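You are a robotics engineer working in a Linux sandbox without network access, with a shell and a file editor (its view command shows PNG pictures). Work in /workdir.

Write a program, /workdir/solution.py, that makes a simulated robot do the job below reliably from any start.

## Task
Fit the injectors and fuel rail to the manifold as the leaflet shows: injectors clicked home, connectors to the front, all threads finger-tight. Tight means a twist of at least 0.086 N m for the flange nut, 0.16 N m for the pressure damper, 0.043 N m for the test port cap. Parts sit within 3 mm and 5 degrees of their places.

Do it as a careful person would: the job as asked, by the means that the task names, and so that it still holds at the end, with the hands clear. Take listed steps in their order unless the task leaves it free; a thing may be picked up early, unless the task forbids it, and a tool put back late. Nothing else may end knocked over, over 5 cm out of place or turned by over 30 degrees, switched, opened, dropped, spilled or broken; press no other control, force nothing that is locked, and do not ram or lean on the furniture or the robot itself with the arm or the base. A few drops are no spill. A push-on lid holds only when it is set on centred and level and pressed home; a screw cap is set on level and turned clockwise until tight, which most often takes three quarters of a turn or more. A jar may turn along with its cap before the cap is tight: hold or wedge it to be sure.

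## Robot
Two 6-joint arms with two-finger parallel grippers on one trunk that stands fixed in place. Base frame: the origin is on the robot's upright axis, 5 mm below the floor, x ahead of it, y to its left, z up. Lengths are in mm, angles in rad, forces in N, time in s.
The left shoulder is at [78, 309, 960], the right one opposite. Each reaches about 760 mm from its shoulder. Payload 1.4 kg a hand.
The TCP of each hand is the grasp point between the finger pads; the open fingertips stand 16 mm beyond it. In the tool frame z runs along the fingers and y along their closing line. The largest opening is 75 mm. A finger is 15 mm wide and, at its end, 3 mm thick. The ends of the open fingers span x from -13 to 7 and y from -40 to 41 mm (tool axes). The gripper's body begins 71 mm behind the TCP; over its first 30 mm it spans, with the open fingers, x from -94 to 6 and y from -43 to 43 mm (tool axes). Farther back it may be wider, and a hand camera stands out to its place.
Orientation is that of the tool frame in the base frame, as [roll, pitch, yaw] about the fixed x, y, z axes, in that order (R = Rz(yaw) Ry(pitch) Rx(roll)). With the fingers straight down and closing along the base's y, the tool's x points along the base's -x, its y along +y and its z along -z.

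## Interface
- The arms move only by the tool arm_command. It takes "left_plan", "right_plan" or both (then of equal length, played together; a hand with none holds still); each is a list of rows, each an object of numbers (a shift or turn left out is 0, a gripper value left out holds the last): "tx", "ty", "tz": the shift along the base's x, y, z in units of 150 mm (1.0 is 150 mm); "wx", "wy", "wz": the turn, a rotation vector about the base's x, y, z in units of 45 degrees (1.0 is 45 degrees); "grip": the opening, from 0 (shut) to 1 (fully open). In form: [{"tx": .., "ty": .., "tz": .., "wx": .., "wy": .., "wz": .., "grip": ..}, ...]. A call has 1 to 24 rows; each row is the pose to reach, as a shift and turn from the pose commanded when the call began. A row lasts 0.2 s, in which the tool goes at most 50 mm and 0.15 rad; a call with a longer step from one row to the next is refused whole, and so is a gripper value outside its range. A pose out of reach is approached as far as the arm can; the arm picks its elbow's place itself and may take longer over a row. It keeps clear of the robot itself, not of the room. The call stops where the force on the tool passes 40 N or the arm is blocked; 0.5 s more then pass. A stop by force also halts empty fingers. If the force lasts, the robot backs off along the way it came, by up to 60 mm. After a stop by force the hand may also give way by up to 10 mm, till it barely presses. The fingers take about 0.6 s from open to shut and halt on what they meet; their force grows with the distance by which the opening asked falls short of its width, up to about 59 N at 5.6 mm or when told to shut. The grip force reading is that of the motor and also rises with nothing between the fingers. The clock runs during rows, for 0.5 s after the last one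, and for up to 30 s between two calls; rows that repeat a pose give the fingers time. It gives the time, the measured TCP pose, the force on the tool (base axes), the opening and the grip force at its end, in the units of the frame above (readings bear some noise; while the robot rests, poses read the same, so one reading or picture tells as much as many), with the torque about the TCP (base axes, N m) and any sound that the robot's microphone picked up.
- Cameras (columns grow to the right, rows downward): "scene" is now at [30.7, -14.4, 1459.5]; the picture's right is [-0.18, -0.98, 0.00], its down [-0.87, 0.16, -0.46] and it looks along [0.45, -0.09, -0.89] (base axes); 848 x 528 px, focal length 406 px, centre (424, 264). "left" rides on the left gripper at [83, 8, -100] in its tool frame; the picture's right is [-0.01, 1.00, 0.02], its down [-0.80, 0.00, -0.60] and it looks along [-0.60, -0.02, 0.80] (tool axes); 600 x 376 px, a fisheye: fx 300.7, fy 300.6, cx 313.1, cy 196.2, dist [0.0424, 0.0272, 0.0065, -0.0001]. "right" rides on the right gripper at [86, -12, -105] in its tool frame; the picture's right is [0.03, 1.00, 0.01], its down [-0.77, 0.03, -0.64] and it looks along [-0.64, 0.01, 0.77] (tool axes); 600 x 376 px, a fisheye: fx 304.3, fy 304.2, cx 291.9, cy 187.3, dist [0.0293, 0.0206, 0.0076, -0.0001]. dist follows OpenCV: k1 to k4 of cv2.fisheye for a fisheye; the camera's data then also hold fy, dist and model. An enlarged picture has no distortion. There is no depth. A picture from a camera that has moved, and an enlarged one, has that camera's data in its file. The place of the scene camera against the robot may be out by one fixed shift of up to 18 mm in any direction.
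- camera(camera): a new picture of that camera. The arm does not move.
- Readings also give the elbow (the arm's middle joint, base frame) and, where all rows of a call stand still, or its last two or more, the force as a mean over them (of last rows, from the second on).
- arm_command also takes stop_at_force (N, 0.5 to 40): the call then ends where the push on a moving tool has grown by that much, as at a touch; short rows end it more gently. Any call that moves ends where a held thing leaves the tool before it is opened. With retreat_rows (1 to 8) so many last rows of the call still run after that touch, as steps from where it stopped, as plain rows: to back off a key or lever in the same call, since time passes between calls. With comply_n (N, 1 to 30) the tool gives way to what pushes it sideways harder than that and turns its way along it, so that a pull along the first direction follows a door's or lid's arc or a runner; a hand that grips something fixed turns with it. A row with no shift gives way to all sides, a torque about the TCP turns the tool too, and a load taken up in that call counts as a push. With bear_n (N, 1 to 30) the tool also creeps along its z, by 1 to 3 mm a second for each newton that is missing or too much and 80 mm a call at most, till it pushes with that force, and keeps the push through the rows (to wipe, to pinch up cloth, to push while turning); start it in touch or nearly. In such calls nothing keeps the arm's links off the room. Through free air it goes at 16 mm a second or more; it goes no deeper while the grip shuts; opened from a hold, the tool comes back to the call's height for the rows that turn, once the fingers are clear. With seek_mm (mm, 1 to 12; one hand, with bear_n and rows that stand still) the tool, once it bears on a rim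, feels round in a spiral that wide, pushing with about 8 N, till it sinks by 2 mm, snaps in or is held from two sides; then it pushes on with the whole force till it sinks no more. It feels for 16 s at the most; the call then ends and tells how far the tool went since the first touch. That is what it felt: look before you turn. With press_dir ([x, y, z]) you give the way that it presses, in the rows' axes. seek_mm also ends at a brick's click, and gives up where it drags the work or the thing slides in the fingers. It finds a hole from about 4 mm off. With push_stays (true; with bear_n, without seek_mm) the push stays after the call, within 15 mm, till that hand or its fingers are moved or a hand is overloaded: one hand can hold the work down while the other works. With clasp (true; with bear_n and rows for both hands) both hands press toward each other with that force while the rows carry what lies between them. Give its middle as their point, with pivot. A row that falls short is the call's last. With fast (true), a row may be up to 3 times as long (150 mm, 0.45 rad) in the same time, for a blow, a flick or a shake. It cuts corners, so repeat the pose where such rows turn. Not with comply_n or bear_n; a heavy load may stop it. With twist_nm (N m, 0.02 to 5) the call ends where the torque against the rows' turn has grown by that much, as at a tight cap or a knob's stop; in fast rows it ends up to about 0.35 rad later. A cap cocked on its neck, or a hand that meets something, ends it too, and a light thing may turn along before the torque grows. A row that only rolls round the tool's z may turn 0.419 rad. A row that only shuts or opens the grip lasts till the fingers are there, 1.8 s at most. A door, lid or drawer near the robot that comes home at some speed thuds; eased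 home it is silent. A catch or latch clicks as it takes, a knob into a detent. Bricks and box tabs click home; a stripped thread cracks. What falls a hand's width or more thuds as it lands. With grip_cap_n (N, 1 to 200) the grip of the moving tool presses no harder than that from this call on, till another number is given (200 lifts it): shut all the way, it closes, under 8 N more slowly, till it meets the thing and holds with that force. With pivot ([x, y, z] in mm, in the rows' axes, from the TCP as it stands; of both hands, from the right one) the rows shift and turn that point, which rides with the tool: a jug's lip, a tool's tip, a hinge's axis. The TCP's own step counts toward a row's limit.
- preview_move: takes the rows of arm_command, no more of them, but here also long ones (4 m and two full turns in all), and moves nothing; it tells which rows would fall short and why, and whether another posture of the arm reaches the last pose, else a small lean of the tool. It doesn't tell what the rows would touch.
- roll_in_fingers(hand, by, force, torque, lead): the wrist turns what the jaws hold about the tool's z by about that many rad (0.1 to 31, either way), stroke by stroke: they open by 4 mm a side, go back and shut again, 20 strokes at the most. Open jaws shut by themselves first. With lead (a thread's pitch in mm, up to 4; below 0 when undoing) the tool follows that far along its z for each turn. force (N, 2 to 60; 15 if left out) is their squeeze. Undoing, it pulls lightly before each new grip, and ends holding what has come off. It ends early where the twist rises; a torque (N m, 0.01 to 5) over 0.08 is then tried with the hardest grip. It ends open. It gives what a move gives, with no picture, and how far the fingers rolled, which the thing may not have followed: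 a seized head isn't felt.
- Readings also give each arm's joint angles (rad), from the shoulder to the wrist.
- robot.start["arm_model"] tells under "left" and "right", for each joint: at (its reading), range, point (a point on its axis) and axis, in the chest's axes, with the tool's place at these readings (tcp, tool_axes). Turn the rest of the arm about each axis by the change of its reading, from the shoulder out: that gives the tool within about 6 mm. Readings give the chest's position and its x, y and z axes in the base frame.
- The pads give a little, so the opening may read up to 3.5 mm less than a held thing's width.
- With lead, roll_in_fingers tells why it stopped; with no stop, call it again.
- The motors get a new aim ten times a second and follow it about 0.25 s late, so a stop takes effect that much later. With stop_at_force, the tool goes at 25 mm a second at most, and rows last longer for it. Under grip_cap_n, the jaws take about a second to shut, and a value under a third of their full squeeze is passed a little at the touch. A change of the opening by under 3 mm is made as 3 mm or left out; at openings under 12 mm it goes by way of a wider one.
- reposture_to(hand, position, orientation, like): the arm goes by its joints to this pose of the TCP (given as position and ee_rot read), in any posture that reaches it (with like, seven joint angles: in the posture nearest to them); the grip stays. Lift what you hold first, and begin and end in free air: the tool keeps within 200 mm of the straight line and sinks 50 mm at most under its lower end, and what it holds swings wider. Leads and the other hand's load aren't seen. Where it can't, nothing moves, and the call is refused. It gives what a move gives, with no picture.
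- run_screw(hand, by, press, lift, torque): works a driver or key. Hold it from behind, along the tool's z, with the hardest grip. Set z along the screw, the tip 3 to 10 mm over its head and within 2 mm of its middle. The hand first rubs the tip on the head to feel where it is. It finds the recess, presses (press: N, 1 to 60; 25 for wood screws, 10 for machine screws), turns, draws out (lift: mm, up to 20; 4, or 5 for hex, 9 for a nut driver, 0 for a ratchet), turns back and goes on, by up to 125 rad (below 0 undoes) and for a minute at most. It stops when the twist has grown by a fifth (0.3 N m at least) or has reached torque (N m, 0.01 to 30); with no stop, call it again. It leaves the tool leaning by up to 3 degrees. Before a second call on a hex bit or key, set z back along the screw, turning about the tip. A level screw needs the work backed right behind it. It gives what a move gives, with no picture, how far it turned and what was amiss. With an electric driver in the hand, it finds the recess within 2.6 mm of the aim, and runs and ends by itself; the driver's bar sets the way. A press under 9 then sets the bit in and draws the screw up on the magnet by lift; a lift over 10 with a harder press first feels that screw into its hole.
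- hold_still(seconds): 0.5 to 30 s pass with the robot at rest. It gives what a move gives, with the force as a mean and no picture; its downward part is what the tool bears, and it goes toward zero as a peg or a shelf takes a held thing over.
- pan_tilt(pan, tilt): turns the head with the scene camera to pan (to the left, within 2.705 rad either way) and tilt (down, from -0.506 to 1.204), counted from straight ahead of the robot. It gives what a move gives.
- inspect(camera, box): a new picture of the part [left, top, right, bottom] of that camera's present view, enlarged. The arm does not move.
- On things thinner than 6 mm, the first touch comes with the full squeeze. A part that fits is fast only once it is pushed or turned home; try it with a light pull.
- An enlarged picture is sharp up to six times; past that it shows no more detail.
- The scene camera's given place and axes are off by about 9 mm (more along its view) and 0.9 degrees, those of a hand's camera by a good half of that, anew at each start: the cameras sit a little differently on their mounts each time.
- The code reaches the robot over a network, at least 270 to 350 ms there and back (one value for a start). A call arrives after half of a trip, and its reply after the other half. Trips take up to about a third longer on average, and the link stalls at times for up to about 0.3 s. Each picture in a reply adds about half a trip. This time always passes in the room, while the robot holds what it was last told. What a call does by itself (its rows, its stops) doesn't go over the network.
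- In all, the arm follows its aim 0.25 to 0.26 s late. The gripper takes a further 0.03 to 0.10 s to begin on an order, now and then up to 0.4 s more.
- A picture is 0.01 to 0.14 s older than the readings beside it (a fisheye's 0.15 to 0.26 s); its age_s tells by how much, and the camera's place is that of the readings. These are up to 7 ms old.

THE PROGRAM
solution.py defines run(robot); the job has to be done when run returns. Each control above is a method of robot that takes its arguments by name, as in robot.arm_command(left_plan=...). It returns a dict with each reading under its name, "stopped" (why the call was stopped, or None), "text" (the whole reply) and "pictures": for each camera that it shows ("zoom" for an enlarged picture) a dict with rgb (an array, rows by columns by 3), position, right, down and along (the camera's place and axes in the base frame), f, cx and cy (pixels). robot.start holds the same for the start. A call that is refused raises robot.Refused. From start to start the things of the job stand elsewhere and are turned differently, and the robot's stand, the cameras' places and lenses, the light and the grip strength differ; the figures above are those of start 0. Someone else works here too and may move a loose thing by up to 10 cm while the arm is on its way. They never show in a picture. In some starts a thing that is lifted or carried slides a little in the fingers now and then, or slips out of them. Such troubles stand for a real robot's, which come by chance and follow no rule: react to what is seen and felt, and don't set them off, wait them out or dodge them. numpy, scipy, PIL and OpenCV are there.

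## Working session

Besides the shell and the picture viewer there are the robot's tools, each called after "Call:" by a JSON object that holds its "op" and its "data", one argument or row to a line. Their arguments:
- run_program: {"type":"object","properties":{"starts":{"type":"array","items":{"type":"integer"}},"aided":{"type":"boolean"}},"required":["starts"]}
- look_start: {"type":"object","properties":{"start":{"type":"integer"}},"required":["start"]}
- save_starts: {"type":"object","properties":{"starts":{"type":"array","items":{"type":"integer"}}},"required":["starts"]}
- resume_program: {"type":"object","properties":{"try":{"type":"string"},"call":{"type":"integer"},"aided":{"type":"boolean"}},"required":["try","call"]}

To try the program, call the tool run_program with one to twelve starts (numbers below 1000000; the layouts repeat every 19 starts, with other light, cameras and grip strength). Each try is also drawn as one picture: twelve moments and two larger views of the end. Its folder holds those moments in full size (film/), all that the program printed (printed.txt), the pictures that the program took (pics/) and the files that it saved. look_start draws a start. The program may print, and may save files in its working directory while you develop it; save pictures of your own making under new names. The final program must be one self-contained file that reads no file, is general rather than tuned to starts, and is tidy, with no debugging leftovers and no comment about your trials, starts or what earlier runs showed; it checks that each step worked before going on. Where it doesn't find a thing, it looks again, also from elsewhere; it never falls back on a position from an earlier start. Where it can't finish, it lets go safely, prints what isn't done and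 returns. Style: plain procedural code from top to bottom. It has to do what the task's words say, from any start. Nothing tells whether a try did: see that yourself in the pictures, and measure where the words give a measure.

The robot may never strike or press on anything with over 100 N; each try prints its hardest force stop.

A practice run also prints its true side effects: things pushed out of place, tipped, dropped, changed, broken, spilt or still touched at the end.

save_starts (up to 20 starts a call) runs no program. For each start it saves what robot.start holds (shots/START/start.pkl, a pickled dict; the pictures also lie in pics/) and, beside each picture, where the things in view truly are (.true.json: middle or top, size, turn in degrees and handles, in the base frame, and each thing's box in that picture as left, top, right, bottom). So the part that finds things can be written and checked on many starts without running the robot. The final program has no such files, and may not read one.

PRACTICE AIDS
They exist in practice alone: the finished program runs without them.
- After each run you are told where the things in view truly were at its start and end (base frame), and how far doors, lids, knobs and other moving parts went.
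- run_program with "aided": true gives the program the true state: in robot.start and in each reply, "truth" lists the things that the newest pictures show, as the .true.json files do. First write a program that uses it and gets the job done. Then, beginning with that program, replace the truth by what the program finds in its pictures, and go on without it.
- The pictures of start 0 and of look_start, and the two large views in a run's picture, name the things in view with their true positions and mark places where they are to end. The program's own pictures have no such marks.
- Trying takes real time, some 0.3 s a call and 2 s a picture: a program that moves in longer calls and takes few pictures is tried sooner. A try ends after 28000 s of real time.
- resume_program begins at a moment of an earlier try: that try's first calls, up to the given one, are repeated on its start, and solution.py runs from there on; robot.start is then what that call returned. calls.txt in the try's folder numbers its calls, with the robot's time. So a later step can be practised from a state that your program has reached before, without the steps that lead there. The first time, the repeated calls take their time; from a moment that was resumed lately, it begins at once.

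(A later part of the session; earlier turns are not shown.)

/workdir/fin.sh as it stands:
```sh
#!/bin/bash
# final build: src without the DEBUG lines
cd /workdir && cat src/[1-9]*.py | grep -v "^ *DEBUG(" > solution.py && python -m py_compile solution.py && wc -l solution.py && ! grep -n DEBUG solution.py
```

```bash
cd /workdir && cat src/20_shapes.py src/40_arm.py
```

```text
# ---------------------------------------------------------------- shapes: edges to be seen, and convex solids that hide them

def hull(points):
    points = np.reshape(points, (-1, 3))
    planes = ConvexHull(points, qhull_options='QJ').equations
    planes = planes[np.unique(np.round(planes[:, :3], 2) + 0.0, axis=0, return_index=True)[1]]
    middle = (points.min(0) + points.max(0)) / 2
    return planes, middle, norm(points - middle, axis=1).max()


def loft(rings, seen=True):
    """The shape through a stack of rings. An edge is its two ends and the normals of its two faces."""
    rings = np.array(rings, float)
    r = np.concatenate([rings[:1] * 0 + rings[0].mean(0), rings, rings[:1] * 0 + rings[-1].mean(0)])
    after = np.roll(r, -1, 1)
    face = unit(np.cross(after[1:] - r[:-1], r[1:] - after[:-1]))
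    around = np.stack([r[1:-1], after[1:-1], face[:-1], face[1:]], 2)
    along = np.stack([r[1:-2], r[2:-1], np.roll(face, 1, 1)[1:-1], face[1:-1]], 2)
    edges = np.concatenate([around.reshape(-1, 4, 3), along.reshape(-1, 4, 3)])
    few = rings[:, ::max(1, rings.shape[1] // 12)]
    solids = [hull(few[k:k + 2]) for k in range(len(rings) - 1) if norm(rings[k + 1].mean(0) - rings[k].mean(0)) > 1.2]
    return {'edges': edges if seen else edges[:0], 'solids': solids}


def lathe(profile, x=0, y=0, n=36, turn=0):
    """An upright round or n-sided shape, from pairs of radius and height."""
    a = turn + np.arange(n) * 2 * np.pi / n
    return loft([np.c_[x + r * np.cos(a), y + r * np.sin(a), z + 0 * a] for r, z in profile])


def slab(x0, x1, y0, y1, levels, corner=0.0, seen=True):
    """A box with round corners, from pairs of inset and height."""
    centres = [(x1 - corner, y1 - corner), (x0 + corner, y1 - corner), (x0 + corner, y0 + corner), (x1 - corner, y0 + corner)]
    steps = np.linspace(0, 1, 6) if corner else [0.5]
    rings = []
    for inset, z in levels:
        r = corner - inset if corner else -inset * 2 ** 0.5
        rings.append([(x + r * np.cos((k + s) * np.pi / 2), y + r * np.sin((k + s) * np.pi / 2), z)
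                      for k, (x, y) in enumerate(centres) for s in steps])
    return loft(rings, seen)


def join(*shapes):
    return {'edges': np.concatenate([s['edges'] for s in shapes]), 'solids': sum([s['solids'] for s in shapes], [])}


def moved(shape, T):
    edges = shape['edges'] @ T[:3, :3].T
    edges[:, :2] += T[:3, 3]
    back = inv(T)
    return {'edges': edges, 'solids': [(planes @ back, apply(T, middle), size) for planes, middle, size in shape['solids']]}


BOSSES = [132, 44, -44, -132]
BOSS_TOP, BOSS_FLOOR = 51.1, 47.4
STUDS = [(38, 88), (38, -88)]
POST_TOP, STUD_TOP = 103.4, 142.8
BOLTS = [(x, y, 7.3) for x in (-18.1, 97.4) for y in (-183, 183)] + [(-2.2, y, 18.1) for y in (-88, 0, 88)]
RACK_HOLES = [(x, 245) for x in (-50, -4, 42, 88)]
RACK_BOLTS = np.array([(-79, 245), (116, 245)])
RAIL_STAND = (-106.2, -10, 5)
INJECTOR_HOME, RAIL_HOME = 40.3, 99.6
# The parts and their places, in the leaflet's order.
JOB = ([('seal', frame((0, y, BOSS_FLOOR))) for y in BOSSES]
       + [('injector', frame((0, y, INJECTOR_HOME), rz(np.pi))) for y in BOSSES]
       + [('spacer', frame((x, y, POST_TOP))) for x, y in STUDS]
       + [('rail', frame((0, 0, RAIL_HOME)))]
       + [('nut', frame((x, y, 134.6))) for x, y in STUDS]
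       + [('cap', frame((0, 130, 137.9))), ('damper', frame((0, -136, 137.9)))])


def manifold_shape():
    parts = [slab(-30.3, 109, -195.1, 195.1, [(0, 0), (0, 6.8), (0.5, 7.3)], 8.3),
             slab(-18, 58, -172, 172, [(0, 7.3), (0, 16.5), (1.6, 18.1)], 14.2),
             slab(92, 102.2, -161.3, 161.3, [(0, 23.5), (0, 69.7), (3, 72.8)]),
             slab(-71.3, 108.7, 226.7, 263.2, [(0, 0), (0.2, 23.5)], 5.3),
             slab(-126.5, -85.5, -92.9, 74.1, [(0, 0), (0, 1.8)])]
    a = np.arange(12) * np.pi / 6
    for y in BOSSES:
        parts.append(lathe([(15, 18.1), (15, 50.7), (14.6, BOSS_TOP), (12.2, BOSS_TOP), (11.1, 50.2)], 0, y))
        parts.append(moved(lathe([(15.6, 0), (15.6, 0.3)]), frame((102.2, y, 47.5), ry(np.pi / 2))))
        r = 30 - 18 * np.cos(a)
        runner = [np.c_[57 - r * np.cos(t), y + 18 * np.sin(a), 18 + r * np.sin(t)] for t in np.linspace(0, np.pi / 2, 4)]
        parts.append(loft(runner + [runner[-1] + [35, 0, 0]], seen=False))
    for x, y, z in BOLTS:
        parts += [lathe([(7.4, z), (7.4, z + 1.3)], x, y, 24), lathe([(6.1, z + 1.3), (6.1, z + 5.2), (5.4, z + 6)], x, y, 6, np.pi / 2)]
    for x, y in STUDS:
        parts += [lathe([(14, 18.1), (10.6, 28.4), (9.9, POST_TOP)], x, y), lathe([(3.9, POST_TOP), (3.9, 141.8), (2.8, STUD_TOP)], x, y, 24)]
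    return join(*parts)


def rail_shape():
    """Its origin is in the middle of the row of cups, at their lower rims."""
    def section(y, a, b, c):
        return [(x, y, 24.5 + z) for x, z in [(a, b - c), (a, c - b), (a - c, -b), (c - a, -b), (-a, c - b), (-a, b - c), (c - a, b), (a - c, b)]]
    parts = [loft([section(-158.1, 8, 7, 1.5), section(-155.1, 11, 10, 3), section(155.1, 11, 10, 3), section(158.1, 8, 7, 1.5)])]
    parts += [lathe([(10.9, 0), (10.9, 12.8)], 0, y) for y in BOSSES]
    a = np.linspace(-1.43, 1.43, 13)
    for x, y in STUDS:
        tab = [(11, y - 13.9)] + list(zip(x + 12 * np.cos(a), y + 12 * np.sin(a))) + [(11, y + 13.9)]
        hole = lathe([(4.6, 33.2), (4.6, 33.7)], x, y, 24)
        parts += [loft([[(*p, z) for p in tab] for z in (28.9, 33.7)]), {'edges': hole['edges'][24:48], 'solids': []}]
    parts += [lathe([(9.55, 34.5), (9.55, 37.9)], 0, -136), lathe([(6.85, 37.9), (6.85, 45), (5.5, 46.3)], 0, -136),
              lathe([(6.4, 34.5), (6.4, 37.1)], 0, 130, 6), lathe([(3.9, 37.1), (3.9, 44.6), (2.9, 45.5)], 0, 130, 24)]
    inlet = join(lathe([(8, 158.1), (8, 164.4)], n=6), lathe([(4, 164.4), (4, 188.4)], n=24))
    return join(*parts, moved(inlet, frame((0, 0, 24.5), rx(-np.pi / 2))))


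def finger_shape(opening):
    """Both fingers, in the tool's frame."""
    sections = [(-55, 3.2, 24.2, -80), (-30, 1.8, 13.9, -45.5), (-12.4, 0.7, 6.6, -29.7), (4, 0, 3.8, -16.2), (16, 0, 1.7, -4.7)]
    return join(*[loft([[(x, s * (opening / 2 + y), z) for x, y in [(7, inner), (7, outer), (back, (inner + outer) / 2), (back, inner)][::s]]
                        for z, inner, outer, back in sections]) for s in (-1, 1)])


MANIFOLD = manifold_shape()
LEAFLET = moved(slab(0, 297, -210, 210, [(0, -4), (0, 0)]), frame(UP * 4, ry(-np.pi / 3)))
STAND = slab(-124, -88, -90, 71, [(0, 0), (0, 25)])['solids']
# An injector has its origin at the tip of its nozzle, and its connector points along x.
PLUG_FRAME = frame((0, 0, 35.9), ry(-0.484))
PLUG = moved(join(slab(8, 17.5, -7.9, 7.9, [(0, -4.1), (0, 4.1)]), slab(17.5, 27.6, -7.3, 7.3, [(0, -4.85), (0, 4.85)])), PLUG_FRAME)
PALM = hull([[x, y, z] for x in (9, -94) for y in (-80, 80) for z in (-53, -110)])
SHAPES = {
    'seal': lathe([(10.45, 0), (10.95, 0.5), (10.95, 11.25), (10.25, 11.95), (6.1, 11.95), (5.2, 11.05)]),
    'spacer': lathe([(9, 0), (9.4, 0.4), (9.4, 24.4), (8.7, 25.1), (5.5, 25.1), (4.5, 24.1)]),
    'cap': lathe([(7.35, 0), (7.35, 15), (6.65, 15.75)]),
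    'nut': join(lathe([(8.3, 0), (8.3, 1.8)]), lathe([(6.7, 1.8), (7.5, 2.4), (7.5, 9.75), (6.7, 10.5)], n=6),
                lathe([(4.75, 10.4), (4.75, 10.5)], n=24)),
    'damper': join(lathe([(11.9, 0), (11.9, 13.2)], n=6),
                   lathe([(18, 13.2), (18, 19.8), (19.6, 19.8), (19.6, 23.3), (17.6, 23.8), (17.6, 33.3), (14.1, 37.4)])),
    'injector': join(PLUG, lathe([(3.9, 0), (4.9, 1.5), (4.9, 18.5), (10.4, 18.5), (10.4, 31.7), (10.6, 31.7), (10.6, 50.7), (9, 52.2), (6.25, 52.2),
                                  (6.25, 64.6), (7, 64.6), (7, 67.3), (6.25, 67.3), (6.25, 70.7), (5.1, 72.4), (3, 72.4), (2.9, 72.2)])),
    'rail': rail_shape()}
FITTINGS = {**SHAPES['rail'], 'edges': np.array([edge for edge in SHAPES['rail']['edges'] if norm(edge[0] - edge[1]) < 100])}
SIZES = {'seal': (11, 12), 'spacer': (9.4, 25.1), 'cap': (7.4, 15.8), 'nut': (8.7, 10.7), 'damper': (19.6, 37.4),
         'injector': (10.6, 72.4), 'rail': (11, 46.3)}  # radius and height
LOW = ('seal', 'nut', 'cap')


# ---------------------------------------------------------------- the arms and their calibration

JOINT_RANGE = np.array([[-2.583, 3.019], [-1.536, 2.059], [0.035, 3.054], [-1.536, 1.536], [0.035, 3.107], [-2.059, 2.059]])
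MID_JOINTS = np.array([0, 0.7, 1.2, 1.2, 1.57, 0])
FOREARM, CRANK = np.hypot(60, 245), np.arctan2(60, 245)
STIFFNESS = np.array([150e3, 350e3, 250e3, 15e3, 13e3, 10e3])  # N mm to the radian
PLAY = 0.14 * DEG  # how far the arm trails the motor of its first joint, either way

# The state that the pictures teach: the bench's pose in the base frame, the scene camera's mount, and for each arm its joints'
# offsets, slopes and sag, a drift of the tool that is forgotten as the arm moves on, its camera's and its own mount, and how far
# it overreaches when it is stretched out.
BLOCK = {'left': slice(10, 48), 'right': slice(48, 86)}
DRIFT = np.r_[0.6, 0.6, 0.6, 0.13 * DEG, 0.13 * DEG, 0.13 * DEG]
ARM_MEAN = np.r_[np.zeros(12), np.array([0, 0.2, 1.5, 3, 3, 2]) * DEG / 1000, np.zeros(20)]
ARM_SPREAD = np.r_[np.array([0.6, 0.7, 0.7, 2.5, 2, 2]) * DEG, np.ones(6) * 0.2 * DEG, np.array([0, 0.7, 1, 2, 2, 2]) * DEG / 1000,
                   DRIFT, 5, 5, 9, np.ones(3) * 0.4 * DEG, 9, 4, 4, np.ones(3) * 0.35 * DEG, 4, 6]
STATE_SPREAD = np.r_[40, 40, 25, 5 * DEG, 7, 7, 12, np.ones(3) * 0.7 * DEG, ARM_SPREAD, ARM_SPREAD]


def shoulder(hand):
    return np.array([60, 300 * SIDE[hand], 960.0])


def forward(hand, q):
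    """The tool's frame in the base frame, and the lever of the hand's weight about each joint."""
    s, q = SIDE[hand], np.transpose(q)
    links = [(rz(-s * q[0]), (0, 0, -s), (20, 0, 0)), (ry(q[1]), (0, 1, 0), (0, 0, 264)), (ry(q[2]), (0, 1, 0), (-60, 0, 245)),
             (ry(q[3]), (0, 1, 0), (0, 0, 73.6)), (rx(s * (np.pi / 2 - q[4])), (-s, 0, 0), (0, 0, 0)), (rz(-s * q[5]), (0, 0, -s), (44, 0, 166.7))]
    p, R, points, axes = shoulder(hand), np.eye(3), [], []
    for turn, axis, link in links:
        points.append(p)
        axes.append(R @ axis)
        R = R @ turn
        p = p + R @ link
    weight = p + R @ [-30, 0, -80]
    return frame(p, R), np.stack([-np.cross(axis, weight - point)[..., 2] for axis, point in zip(axes, points)], -1)


def inverse(hand, T, straightest=0.38):
    """The joint angles for tool frames in the base frame; toward those that are too far off, the arm is stretched out."""
    s = SIDE[hand]
    x, y, z = np.moveaxis(apply(T, (-44, 0, -166.7)) - shoulder(hand), -1, 0)
    swing = np.arctan2(y, x)
    ahead, left = (np.cos(a)[..., None] * T[..., 0, :3] + np.sin(a)[..., None] * T[..., 1, :3] for a in (swing, swing + np.pi / 2))
    pitch = np.arctan2(ahead[..., 2], T[..., 2, 2]) % (2 * np.pi)
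    out, up = np.hypot(x, y) - 20 - 73.6 * np.sin(pitch), z - 73.6 * np.cos(pitch)
    bend = np.clip((out ** 2 + up ** 2 - 264 ** 2 - FOREARM ** 2) / (2 * 264 * FOREARM), -1, np.cos(straightest - CRANK))
    lift = np.arctan2(out, up) - np.arctan2(FOREARM * np.sqrt(1 - bend ** 2), 264 + FOREARM * bend)
    elbow = np.arccos(bend) + CRANK
    return np.stack([-s * swing, lift, elbow, pitch - lift - elbow, np.pi / 2 + s * np.arcsin(np.clip(left[..., 2], -1, 1)),
                     -s * np.arctan2(left[..., 0], left[..., 1])], -1)


def joints(hand):
    """The joint readings, the first of them as finely as the pose tells it."""
    q = np.delete(np.array(W.reading[hand + '_joint angles'], float), 2)
    wrist = apply(read_pose(hand), (-44, 0, -166.7)) - shoulder(hand)
    return np.r_[q[0] + wrap(-SIDE[hand] * heading(wrist) - q[0], np.pi), q[1:]]


def read_pose(hand):
    return frame(W.reading[hand + '_position'], Rotation.from_euler('xyz', W.reading[hand + '_ee_rot']).as_matrix())


def opening(hand):
    return W.reading[hand + '_gripper_width']


def push(hand):
    return np.array(W.reading[hand + '_ft_force'])


def drift_of(hand):
    return np.arange(len(W.x))[BLOCK[hand]][18:24]


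def bench(x=None):
    x = W.x if x is None else x
    return frame(x[:3], rz(x[3]))


def footing(hand, x):
    """The base frame as an arm has it, in the bench frame."""
    return inv(bench(x)) @ twist(x[BLOCK[hand]][30:36], shoulder(hand))


def joint_errors(hand, q, x):
    offset, slope, sag = x[BLOCK[hand]][:18].reshape(3, 6)
    return offset + slope * (q - MID_JOINTS) + sag * forward(hand, q)[1]


def stretched(q):
    return np.clip((0.85 - q[..., 2]) / 0.35, 0, 1.1)


def overreach(hand, swing, x):
    """How much farther than it should an arm reaches with its elbow straight, and which way."""
    return x[BLOCK[hand]][36] + x[BLOCK[hand]][37] * (swing - 0.5), rz(-SIDE[hand] * swing) @ [1, 0, 0.15]


def tool_at(hand, q, x):
    """Where the tool truly is at the joint readings q, under the state x."""
    amount, way = overreach(hand, q[..., 0], x)
    return footing(hand, x) @ frame((stretched(q) * amount)[..., None] * way) @ forward(hand, q + joint_errors(hand, q, x))[0] @ twist(x[BLOCK[hand]][18:24])


def tool(hand, x=None):
    """Where the tool truly is now; the pose reads finer than the joints do."""
    q = joints(hand)
    return tool_at(hand, q + np.eye(6)[0] * W.slack[hand], W.x if x is None else x) @ inv(forward(hand, q)[0]) @ read_pose(hand)


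def rough_joints(hand, T):
    """About the joint readings for each of the poses T."""
    T = inv(footing(hand, W.x)) @ T
    amount, way = overreach(hand, inverse(hand, T)[..., 0], W.x)
    return inverse(hand, frame(np.maximum(0, -amount)[..., None] * way) @ T) - joint_errors(hand, MID_JOINTS, W.x)


def joints_for(hand, T):
    """The joint readings at which the tool is truly at T."""
    q = rough_joints(hand, T)
    for _ in range(3):
        here, *near = tool_at(hand, q + 1e-5 * np.eye(7, 6, -1), W.x)
        step = np.linalg.solve(np.array([gap(here, pose) for pose in near]).T / 1e-5, gap(here, T))
        q = q + step / max(1, 10 * abs(step).max(), -step[2] / max(q[2] - 0.35, 1e-6))
    return q


def mount(hand, x=None):
    return W.mounts[hand] @ twist((W.x if x is None else x)[BLOCK[hand]][24:30])


def eye(camera, x=None):
    x = W.x if x is None else x
    return inv(bench(x)) @ W.head @ twist(x[4:10]) if camera == 'scene' else tool(camera, x) @ mount(camera, x)


def stated_pose(pic):
    return frame(pic['position'], Rotation.from_matrix(np.c_[pic['right'], pic['down'], pic['along']]).as_matrix())


def heed_sounds(hand):
    """A snap tells that the held injector is home; a pop, that the fitted one next to the hand has been pulled out."""
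    held, fitted = W.held[hand], [part for part in W.parts if part.kind == 'injector' and part.home]
    if held and held.kind == 'injector':
        held.clicked |= 'snap' in W.reading['text']
    elif fitted and 'pop' in W.reading['text']:
        part = min(fitted, key=lambda part: norm(part.T[:3, 3] - tool(hand)[:3, 3]))
        part.home, part.T, part.lost_at, part.fallen = False, None, part.T[:3, 3], True


def command(name, **arguments):
    """Calls the robot, keeps its readings and forgets as much of each tool's drift as its move calls for."""
    before = {hand: joints(hand) for hand in SIDE}
    pushed = {hand: push(hand) for hand in SIDE}
    try:
        W.reading = {**W.reading, **getattr(W.robot, name)(**arguments)}
    except W.robot.Refused as refusal:
        raise Trouble(f'the robot refused a call: {refusal}')
    for hand in SIDE:
        W.slack[hand] = np.clip(W.slack[hand] - joints(hand)[0] + before[hand][0], -PLAY, PLAY)
        if hand + '_plan' in arguments:
            heed_sounds(hand)
            far = np.exp(-norm(joints(hand) - before[hand]) / 0.8)
            load = norm(push(hand) - pushed[hand])
            kept = 0.75 * far
            drift = drift_of(hand)
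            W.x[drift] *= far
            W.P[drift] *= kept
            W.P[:, drift] *= kept
            W.P[drift, drift] += ((1 - kept ** 2) * (1 + 3 * stretched(joints(hand))) + (load / 6) ** 2) * DRIFT ** 2
    return W.reading


def snap(camera, point=None, span=0):
    """A picture, enlarged to span mm around point if one is given."""
    if point is None:
        pic = command('camera', camera=camera)['pictures'][camera]
    else:
        lens, T = W.lenses[camera], eye(camera)
        size = np.array(lens['rgb'].shape[1::-1])
        half = np.clip(lens['f'] * span / norm(point - T[:3, 3]), 60, size[1]) / 2 * np.array([size[0] / size[1] if camera == 'scene' else 1, 1])
        middle = np.clip(project({**lens, 'T': T}, point)[0], half, size - half)
        pic = command('inspect', camera=camera, box=[int(v) for v in np.r_[middle - half, middle + half]])['pictures']['zoom']
    if camera in SIDE:  # a joint may have crept since the last move
        T = stated_pose(pic) @ inv(W.mounts[camera])
        W.reading[camera + '_position'], W.reading[camera + '_ee_rot'] = T[:3, 3], Rotation.from_matrix(T[:3, :3]).as_euler('xyz')
    return {**pic, 'T': eye(camera)}


def learn(where, shape, pic, pivot, blockers, least=0.3):
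    """Updates the state from a picture of a shape; where(x) is the camera's pose in the shape's frame under the state x."""
    seen_from = where(W.x)
    steps = np.diag(STATE_SPREAD * 1e-4 + 1e-12)
    J = np.array([untwist(seen_from @ inv(where(W.x + step)), pivot) / step.sum() for step in steps]).T
    S = J @ W.P @ J.T + loose(0.1, 0.02) ** 2
    fit = search(shape, np.eye(4), [{**pic, 'T': seen_from}], np.linalg.cholesky(S), pivot, blockers)
    good = fit.quality > least and fit.count > 60 and norm(fit.x) < 7
    DEBUG('learn', fit, pivot, good)
    if good:
        gain = W.P @ J.T @ inv(S)
        for _ in range(3):
            W.x = W.x + gain @ untwist(fit.T @ where(W.x) @ inv(seen_from), pivot)
        W.P = W.P - gain @ (S - fit.spread) @ gain.T
    return good


def own_hand(hand):
    """The solids of a hand, which hide things from its camera."""
    solids = finger_shape(opening(hand) - 1)['solids'] + finger_shape(opening(hand) + 2)['solids'] + [PALM]
    return moved({'edges': np.zeros((0, 4, 3)), 'solids': solids}, tool(hand))['solids']
```

```bash
cd /workdir && cat src/65_find.py
```

```text
# ---------------------------------------------------------------- finding things

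# The colour of each kind and its spread: red less green, blue less green and brightness, as logarithms.
OPPONENTS = np.array([[1, -1, 0], [0, -1, 1], [1 / 3, 1 / 3, 1 / 3]])
COLOURS = {'injector': ((0.52, -0.52, 4.2), (0.13, 0.2, 0.3)), 'damper': ((0.19, -0.82, 4.5), (0.1, 0.2, 0.35)),
           'cap': ((-0.3, 0.37, 4.25), (0.2, 0.13, 0.4)), 'spacer': ((0.35, -0.32, 3.9), (0.1, 0.12, 0.28)),
           'seal': ((0.03, -0.08, 3.7), (0.08, 0.08, 0.2)), 'nut': ((0.04, -0.1, 4.4), (0.08, 0.08, 0.35))}
BENCH_EDGE = -201
PLAN = np.stack(np.meshgrid(np.arange(BENCH_EDGE + 6, 330, 3.0), np.arange(-591, 592, 3.0), [0.0], indexing='ij'), -1)[:, :, 0]


def grid_of_frames(xs, ys, yaws):
    x, y, yaw = (v.ravel() for v in np.meshgrid(xs, ys, yaws))
    return frame(np.c_[x, y, 0 * x], rz(yaw))


def means_under(pic, image, frames, points):
    """The mean of an image under the points, for each of the frames that carry them."""
    u, v = np.clip(project(pic, apply(frames, points).reshape(-1, 3)).round(), 0, np.array(image.shape[::-1]) - 1).astype(int).T
    return image[v, u].reshape(len(frames), -1).mean(1)


def plate_guesses(pic):
    """The likeliest poses of the manifold, from its blue plate, in a picture whose pose is given in the base frame."""
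    red, blue, _ = np.moveaxis(tones(pic) @ OPPONENTS.T, -1, 0)
    blueness = cv2.GaussianBlur(np.clip(4 * (blue - red - 0.1), 0, 1), (0, 0), 2.5)
    frames = raised(grid_of_frames(np.arange(200, 700, 12), np.arange(-480, 481, 16), np.arange(-64, 65, 4) * DEG), W.x[2])
    rim = [(-24, y, 7) for y in range(-180, 181, 40)] + [(x, y, 7) for x in (0, 35, 70) for y in (-184, 184)] + [(72, y, 7) for y in (-88, 0, 88)]
    around = [(-60, y, 0) for y in (-150, 0, 150)] + [(x, y, 0) for x in (-24, 70) for y in (-225, 225)] + [(15, y, 18) for y in (-110, 0, 110)]
    frames = frames[np.argsort(means_under(pic, blueness, frames, around) - means_under(pic, blueness, frames, rim))]
    for _ in range(3):
        yield frames[0]
        frames = frames[norm(frames[:, :3, 3] - frames[0, :3, 3], axis=1) > 40]


def find_manifold():
    """Finds the bench frame with the scene camera, which turns about if it has to."""
    for pan in (None, -0.6, 0.6):
        if pan is not None:
            command('pan_tilt', pan=pan, tilt=1.0)
        W.lenses['scene'] = snap('scene')
        W.head = stated_pose(W.lenses['scene'])
        for guess in plate_guesses({**W.lenses['scene'], 'T': W.head}):
            W.x[:4] = *guess[:3, 3], heading(guess[:3, 0])
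            if learn(lambda x: eye('scene', x), MANIFOLD, snap('scene', np.array([10, 30, 30.0]), 340), MIDDLE, robot_solids(), 0.4):
                return
    raise Trouble('the manifold is not to be seen')


def find_leaflet(pic):
    """The pose of the leaflet, from its white margin against the bench."""
    white = tones(pic).min(2)
    sheet = frame(UP * 4, ry(-np.pi / 3))
    T = frame((240, 0, 0))
    for x, y, yaw, insets in ((8, 14, 2.5, (5, 13)), (1.5, 2, 0.5, (3, 7))):
        frames = T @ grid_of_frames(np.arange(-14, 15) * x, np.arange(-16, 17) * y, np.arange(-9, 10) * yaw * DEG)
        margin, beyond = ([p for d in np.multiply(insets, side) for p in [(d, y, 0) for y in np.linspace(-190, 190, 8)]
                           + [(x, s * (210 - d), 0) for x in (20, 60, 100, 140) for s in (-1, 1)]] for side in (1, -1))
        T = frames[np.argmax(means_under(pic, white, frames @ sheet, margin) - means_under(pic, white, frames @ sheet, beyond))]
    return T


def robot_solids():
    """Rough solids around the trunk and both arms."""
    cube = np.array([(x, y, z) for x in (-1, 1) for y in (-1, 1) for z in (-1, 1)])
    clouds = [(42, 0, 873) + cube * (112, 415, 20)]
    for hand in SIDE:
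        chain = [shoulder(hand) - UP * 60, shoulder(hand), W.reading[hand + '_elbow'], *apply(read_pose(hand), [(-44, 0, -220), (-20, 0, -30)])]
        clouds += [np.r_[a + 50 * cube, b + 50 * cube] for a, b in zip(chain, chain[1:])]
    return [hull(apply(inv(bench()), cloud)) for cloud in clouds]


def body_points(kind, T):
    radius, height = SIZES[kind]
    a = np.arange(40) * 2.4
    return apply(T, np.c_[0.7 * radius * np.cos(a), 0.7 * radius * np.sin(a), np.linspace(0.15, 0.95, 40) * height])


def rests(kind, fallen, propped):
    """The ways that a part can stand, lie if it may have fallen, and lean if it may be propped: its axes, and the spread of its turns about them."""
    lean, spin = (4, 16) if kind == 'injector' else (0.3, SPIN[kind])
    lean, slant = (12, 12) if propped else (lean, 7)
    ways = [(rz(yaw * DEG), (lean, lean, spin)) for yaw in {'injector': range(0, 360, 60), 'nut': (0, 30)}.get(kind, [0])]
    if fallen or kind == 'injector':
        tilts = (40, 75, 105, 140) if propped else {'nut': [106], 'damper': [76, 101]}.get(kind, [90])
        rolls = (83, 150, 210, 277) if kind == 'injector' else [30]
        ways += [(rz(k * np.pi / 6) @ ry(tilt * DEG) @ rz(roll * DEG), (slant, slant, spin)) for k in range(12) for tilt in tilts for roll in rolls]
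        ways += [(rx(np.pi), (lean, lean, spin))] * (kind in THREADS)
    return ways


def peaks(P, score, least):
    """The points of a grid at which a score peaks, the best first."""
    high = (score >= cv2.dilate(score, np.ones((11, 11)))) & (score > least)
    return P[high][np.argsort(-score[high])][:5]


def spots(kind, pic, solids):
    """Points over the bench where a picture has a kind's colour and edges that run all ways."""
    radius, height = SIZES[kind]
    P = PLAN + UP * min(0.8 * height, 30)
    uv = project(pic, P.reshape(-1, 3)).reshape(*P.shape[:2], 2)
    seen = shows(pic, P.reshape(-1, 3), solids).reshape(P.shape[:2])
    like = np.exp(-0.5 * (((lookup(tones(pic), uv) @ OPPONENTS.T - COLOURS[kind][0]) / COLOURS[kind][1]) ** 2).sum(-1))
    edges = lookup(cv2.GaussianBlur(np.maximum(np.dstack(edge_maps(pic, 1)[::2]) - 0.02, 0), (0, 0), 3), uv)
    near = cv2.GaussianBlur(np.dstack([seen, like, edges]) * seen[..., None], (0, 0), radius / 4)
    return peaks(P, np.sqrt(near[..., 1] * near[..., 2:].min(-1) / (near[..., 0] + 0.05)), 0.045)


def overview():
    """A picture of the manifold and all around it, with both arms out of the way."""
    for hand in SIDE:
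        park(hand)
    return {**snap('scene', np.array([-20, 0, 20.0]), 460), 'robot': robot_solids()}


def changes(P):
    """How much the last overview differs, at a grid of points, from the one before a part got lost."""
    now, before = (lookup(tones(view), project({**view, 'T': W.after['T']}, P.reshape(-1, 3)).reshape(*P.shape[:2], 2)) - np.median(tones(view))
                   for view in (W.after, W.before))
    return shows(W.after, P.reshape(-1, 3), W.after['robot'], 8).reshape(P.shape[:2]) * np.clip(norm(now - before, axis=2) - 0.2, 0, 1)


def as_before(P):
    """Whether the overviews show that nothing has come to lie at some points."""
    seen = shows(W.after, P, W.after['robot'] + scenery(), 8)
    return seen.mean() > 0.6 and changes(P[seen][None]).max() < 0.05


def changed_spots(kind):
    """Points on the bench, or on what stands there, where the overview has changed as if a part of a kind lay there."""
    least, most = sorted(np.multiply(SIZES[kind], (1, 0.5)))
    changed, eye = changes(PLAN + UP * least), W.after['T'][:3, 3]
    for spot in peaks(PLAN + UP * least, np.sqrt(cv2.GaussianBlur(changed, (0, 0), 0.8)) * cv2.GaussianBlur(changed, (0, 0), most / 5), 0.008):
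        line = spot + np.outer(np.arange(0, 200, 1.5), unit(eye - spot))
        yield line[np.argmax(~hidden(line + unit(eye - spot) * least, eye, scenery()) & vacant(line, 0.8 * least))]


def changed_bars():
    """The middles and yaws of those bars, as long as the rail, along which the overview has changed the most; by the manifold at several heights."""
    changed, yaws, eye = np.sqrt(changes(PLAN + UP * 25)), np.arange(-90, 90, 2) * DEG, W.after['T'][:3, 3]
    offsets = np.stack(np.meshgrid(*[np.arange(-210, 211, 3)] * 2, [0], indexing='ij'), -1)[:, :, 0]
    scores = []
    for yaw in yaws:
        across, along, _ = np.moveaxis(abs(offsets @ rz(yaw)), -1, 0)
        scores.append(cv2.filter2D(changed, -1, np.exp(-(across / 12) ** 2) * (1.0 * (along < 165) - 0.5 * (along < 210))))
    bars = peaks(np.dstack([PLAN + UP * 25, yaws[np.argmax(scores, axis=0)]]), np.max(scores, axis=0), -1)[:3]
    return [bar + np.r_[nearer * unit(eye - bar[:3]), 0] for bar in bars for nearer in ((0, 60, 90, 120) if bar[0] > 0 and abs(bar[1]) < 250 else [0])]


def fit_rail(pic, bars, solids):
    """The best fit of the rail along one of some bars. Its fittings, more than its long edges, tell which way round and up it lies."""
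    def fitted(T, tries):
        middle, axes = apply(T, UP * 24.5), rz(heading(T[:3, 1]) - np.pi / 2)
        whole = search(SHAPES['rail'], T, [pic], loose((6, 12, 8), (2.5, 10, 1.5), axes) / tries ** 0.3, middle, solids, tries)
        fit = search(FITTINGS, whole.T, [pic], loose((0.7, 12, 0.7), (0.2, 3, 0.2), axes), middle, solids, tries)
        fit.quality = 0.7 * fit.quality + 0.3 * whole.quality
        return fit

    turns = (rz(np.array([0, np.pi]))[:, None] @ ry(np.arange(12) * np.pi / 6)).reshape(-1, 3, 3)
    fits = [fitted(frame(middle - R @ UP * 24.5, R), 1) for *middle, yaw in bars for R in rz(yaw) @ turns]
    return max((fitted(fit.T, 3) for fit in sorted(fits, key=merit)[-4:]), key=merit)


def merit(fit):
    return fit.quality * fit.count ** 0.3


def identify(kind, pic, spot, solids, fallen):
    """The best fit of a part of a kind in line with a spot, with its score and the share of the part that is in view."""
    shape, (radius, height), eye = SHAPES[kind], SIZES[kind], pic['T'][:3, 3]
    cramped, sight = fallen and not vacant(spot, max(radius, height / 2)), np.r_[unit(eye - spot), 0, 0, 0]
    fits, solids = [], in_line(solids, eye, spot - sight[:3] * spot[2] / sight[2], radius + height)
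    for propped in {False, cramped}:
        for R, turns in rests(kind, fallen, propped):
            middle = R @ UP * 0.58 * height
            level = middle[2] - (shape['edges'][:, 0] @ R[2]).min()
            point = spot + sight[:3] * (max(level, propped * spot[2]) - spot[2]) / sight[2]
            prior = loose((radius / 2, radius / 2, 2 if propped else 0.7), 0) + loose(0, turns, R) + propped * height / 10 * np.outer(sight, sight)
            fits.append((search(shape, frame(point - middle, R), [pic], prior, point, solids, 1), prior, point))
    fits.sort(key=lambda entry: -merit(entry[0]))
    fit = max((search(shape, fit.T, [pic], prior * 0.7, point, solids, 2) for fit, prior, point in fits[:3]), key=merit)
    P = body_points(kind, fit.T)
    seen = shows(pic, P, solids)
    fit.kind, fit.share, fit.score, fit.middle = kind, seen.mean(), 0, P.mean(0)
    coloured = P[16:26][seen[16:26]] if kind == 'injector' else P[seen]
    bolt = kind == 'nut' and norm(RACK_BOLTS - fit.middle[:2], axis=1).min() < 12
    if len(coloured) and fit.count > 15 and vacant(fit.middle, 1.5) and not bolt:
        colour = OPPONENTS @ np.median(lookup(tones(pic), project(pic, coloured)[None])[0], axis=0)
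        fit.score = fit.quality - 0.01 * (((colour - COLOURS[kind][0]) / COLOURS[kind][1]) ** 2).sum()
    DEBUG('identify', fit, pic)
    return fit


def vacant(P, margin=4):
    """Whether a point, or each of many, is over the bench with so much room around it."""
    return (P[..., 0] > BENCH_EDGE) & np.all([(P @ planes[:, :3].T + planes[:, 3]).max(-1) > margin for planes, _, _ in scenery() + STAND], axis=0)


def missing(kind=None):
    return [part for part in W.parts if part.T is None and kind in (None, part.kind) and all(part is not held for held in W.held.values())]


def search_holders(pic, own):
    """Places the missing parts that stand in the rack or on the rail's stand; own are the robot's solids, which hide things."""
    for kind, place in [('rail', RAIL_STAND)] + [('injector', (x, y, 5)) for x, y in RACK_HOLES]:
        if missing(kind) and all(part.T is None or norm(part.T[:3, 3] - place) > 10 for part in W.parts):
            fit = fit_kind(kind, frame(place), pic, loose((2, 2, 0.7), (1, 1, SPIN[kind])), place + UP * 12, own + scenery(), 2)
            if fit.quality > 0.42 and fit.count > 100:
                missing(kind)[0].T = fit.T


def search_picture(pic, own, fallen):
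    """Places the missing parts that a picture plainly shows, and gives the fits that need a closer look."""
    leads = []
    for kind in COLOURS:
        for spot in spots(kind, pic, own + scenery()) if missing(kind) else []:
            if missing(kind) and vacant(spot):
                fit = identify(kind, pic, spot, own + scenery(), fallen)
                if fit.score > 0.46 and fit.share > 0.7 and fit.T[2, 2] > 0.99 and kind != 'injector':
                    missing(kind)[0].T = fit.T
                elif fit.score > 0.34:
                    leads.append(fit)
    return leads


def next_patch(cells, near):
    """The cells to look at next: a picture's worth, from the one closest to the point near."""
    first = cells[norm(cells - near, axis=1).argmin()]
    middle = cells[norm(cells - first, axis=1) < 190].mean(0)
    return first, cells[norm(cells - middle, axis=1) < max(140, norm(first - middle) + 1)]


def close_fit(kind, T, fallen):
    """The score and the pose of the best fit of a part of a kind, in a close look at where it may be."""
    hand, middle = face(body_points(kind, T)), body_points(kind, T).mean(0)
    if not hand:
        return 0, T
    if kind == 'rail':
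        fit = fit_rail(snap(hand), [(*apply(T, UP * 24.5), heading(T[:3, 1]) - np.pi / 2)], own_hand(hand) + scenery())
        return (fit.quality - 0.05) * (fit.count > 50), fit.T
    fit = identify(kind, snap(hand, middle, 70 + SIZES[kind][1]), middle, blockers(hand) + scenery(), fallen)
    return fit.score * (fit.share > 0.4), fit.T


def look_closely(part, leads, fallen=True, least=0.36):
    """Has close looks at the poses where a missing part may be, and places it if it is at one of them."""
    best = least, None
    for T in leads:
        if best[0] < 0.47:
            best = max(best, close_fit(part.kind, T, fallen), key=lambda entry: entry[0])
    part.T = best[1]


def search_changes(part):
    """Looks for a lost part wherever the bench has changed."""
    W.after = overview()
    if part.kind == 'rail':
        leads = [fit_rail(W.after, changed_bars(), W.after['robot'] + scenery()).T]
    else:
        leads = [frame(spot - UP * SIZES[part.kind][1] / 2) for spot in changed_spots(part.kind)]
    look_closely(part, leads[:1] + leads)


def follow_lead(part, lead, fallen):
    """Has a close look at a fit; but a part that has fallen, away from its last place, cannot be where nothing has changed."""
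    strayed = W.after and part.lost_at is not None and norm(lead.middle - part.lost_at) > 30
    if not (strayed and lean_of(lead.T) > 8 and as_before(body_points(part.kind, lead.T))):
        look_closely(part, [lead.T], fallen, 0.43 if fallen and part.kind != 'injector' else 0.36)


def survey(near, fallen=False):
    """Looks for the missing parts, from near a point outward: with the scene camera, then with the hands' where that does not see."""
    for hand in SIDE:
        park(hand)
    for point in ((-100, 20, 30), (20, 245, 40)):
        if missing('rail') or missing('injector'):
            search_holders(snap('scene', np.array(point), 260), robot_solids())
    cells = PLAN[3::8, ::8].reshape(-1, 3) + UP * 8
    reached = np.min([norm((apply(bench(), cells) - shoulder(hand))[:, :2], axis=1) for hand in SIDE], axis=0) < 750
    cells = cells[reached & (clearance(np.zeros((1, 4)), frame(cells), FIXED) > 6)]
    in_view = shows({**W.lenses['scene'], 'T': eye('scene')}, cells, robot_solids() + scenery(), 12)
    leads = []
    for by_hand, cells in ((False, cells[in_view]), (True, cells[~in_view]), (True, cells[in_view])):
        for _ in range(16):
            while by_hand and leads:
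                lead = leads.pop(np.argmax([lead.score for lead in leads]))
                if missing(lead.kind) and vacant(lead.middle):
                    follow_lead(missing(lead.kind)[0], lead, fallen)
            if not missing() or not len(cells):
                break
            first, patch = next_patch(cells, near)
            camera = face(patch) if by_hand else 'scene'
            cells = cells[norm(cells - first, axis=1) > 40]
            if camera:
                pic, own = snap(camera, patch.mean(0), 300), own_hand(camera) if by_hand else robot_solids()
                leads += search_picture(pic, own, fallen)
                cells = cells[~shows(pic, cells, own + scenery(), 20)]
```

```bash
cd /workdir && ./fin.sh && cp solution.py dev/final_v2.py && python -m pyflakes solution.py; grep -nE "open\(|pickle|truth|start[0-9 ]" solution.py | head -20; df -h . | tail -1
```

```text
2125 solution.py
1788:    """Turns a hand from the pose start about the upright through a seat. Tells whether nothing stopped it."""
1798:    start = frame((seat - held_pose(hand))[:3, 3] * (1, 1, 0)) @ tool(hand)
1901:        travel(hand, raised(start @ inv(pusher.in_hand), 33))
1903:        if glide(hand, start @ inv(pusher.in_hand), 1):
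1904:            follow(hand, [joints_for(hand, (start + share * (end - start)) @ inv(pusher.in_hand)) for share in np.linspace(0, 1, 12)[1:]])
/dev/vda        252G   27G   55G  33% /
python3.13: No module named pyflakes
```

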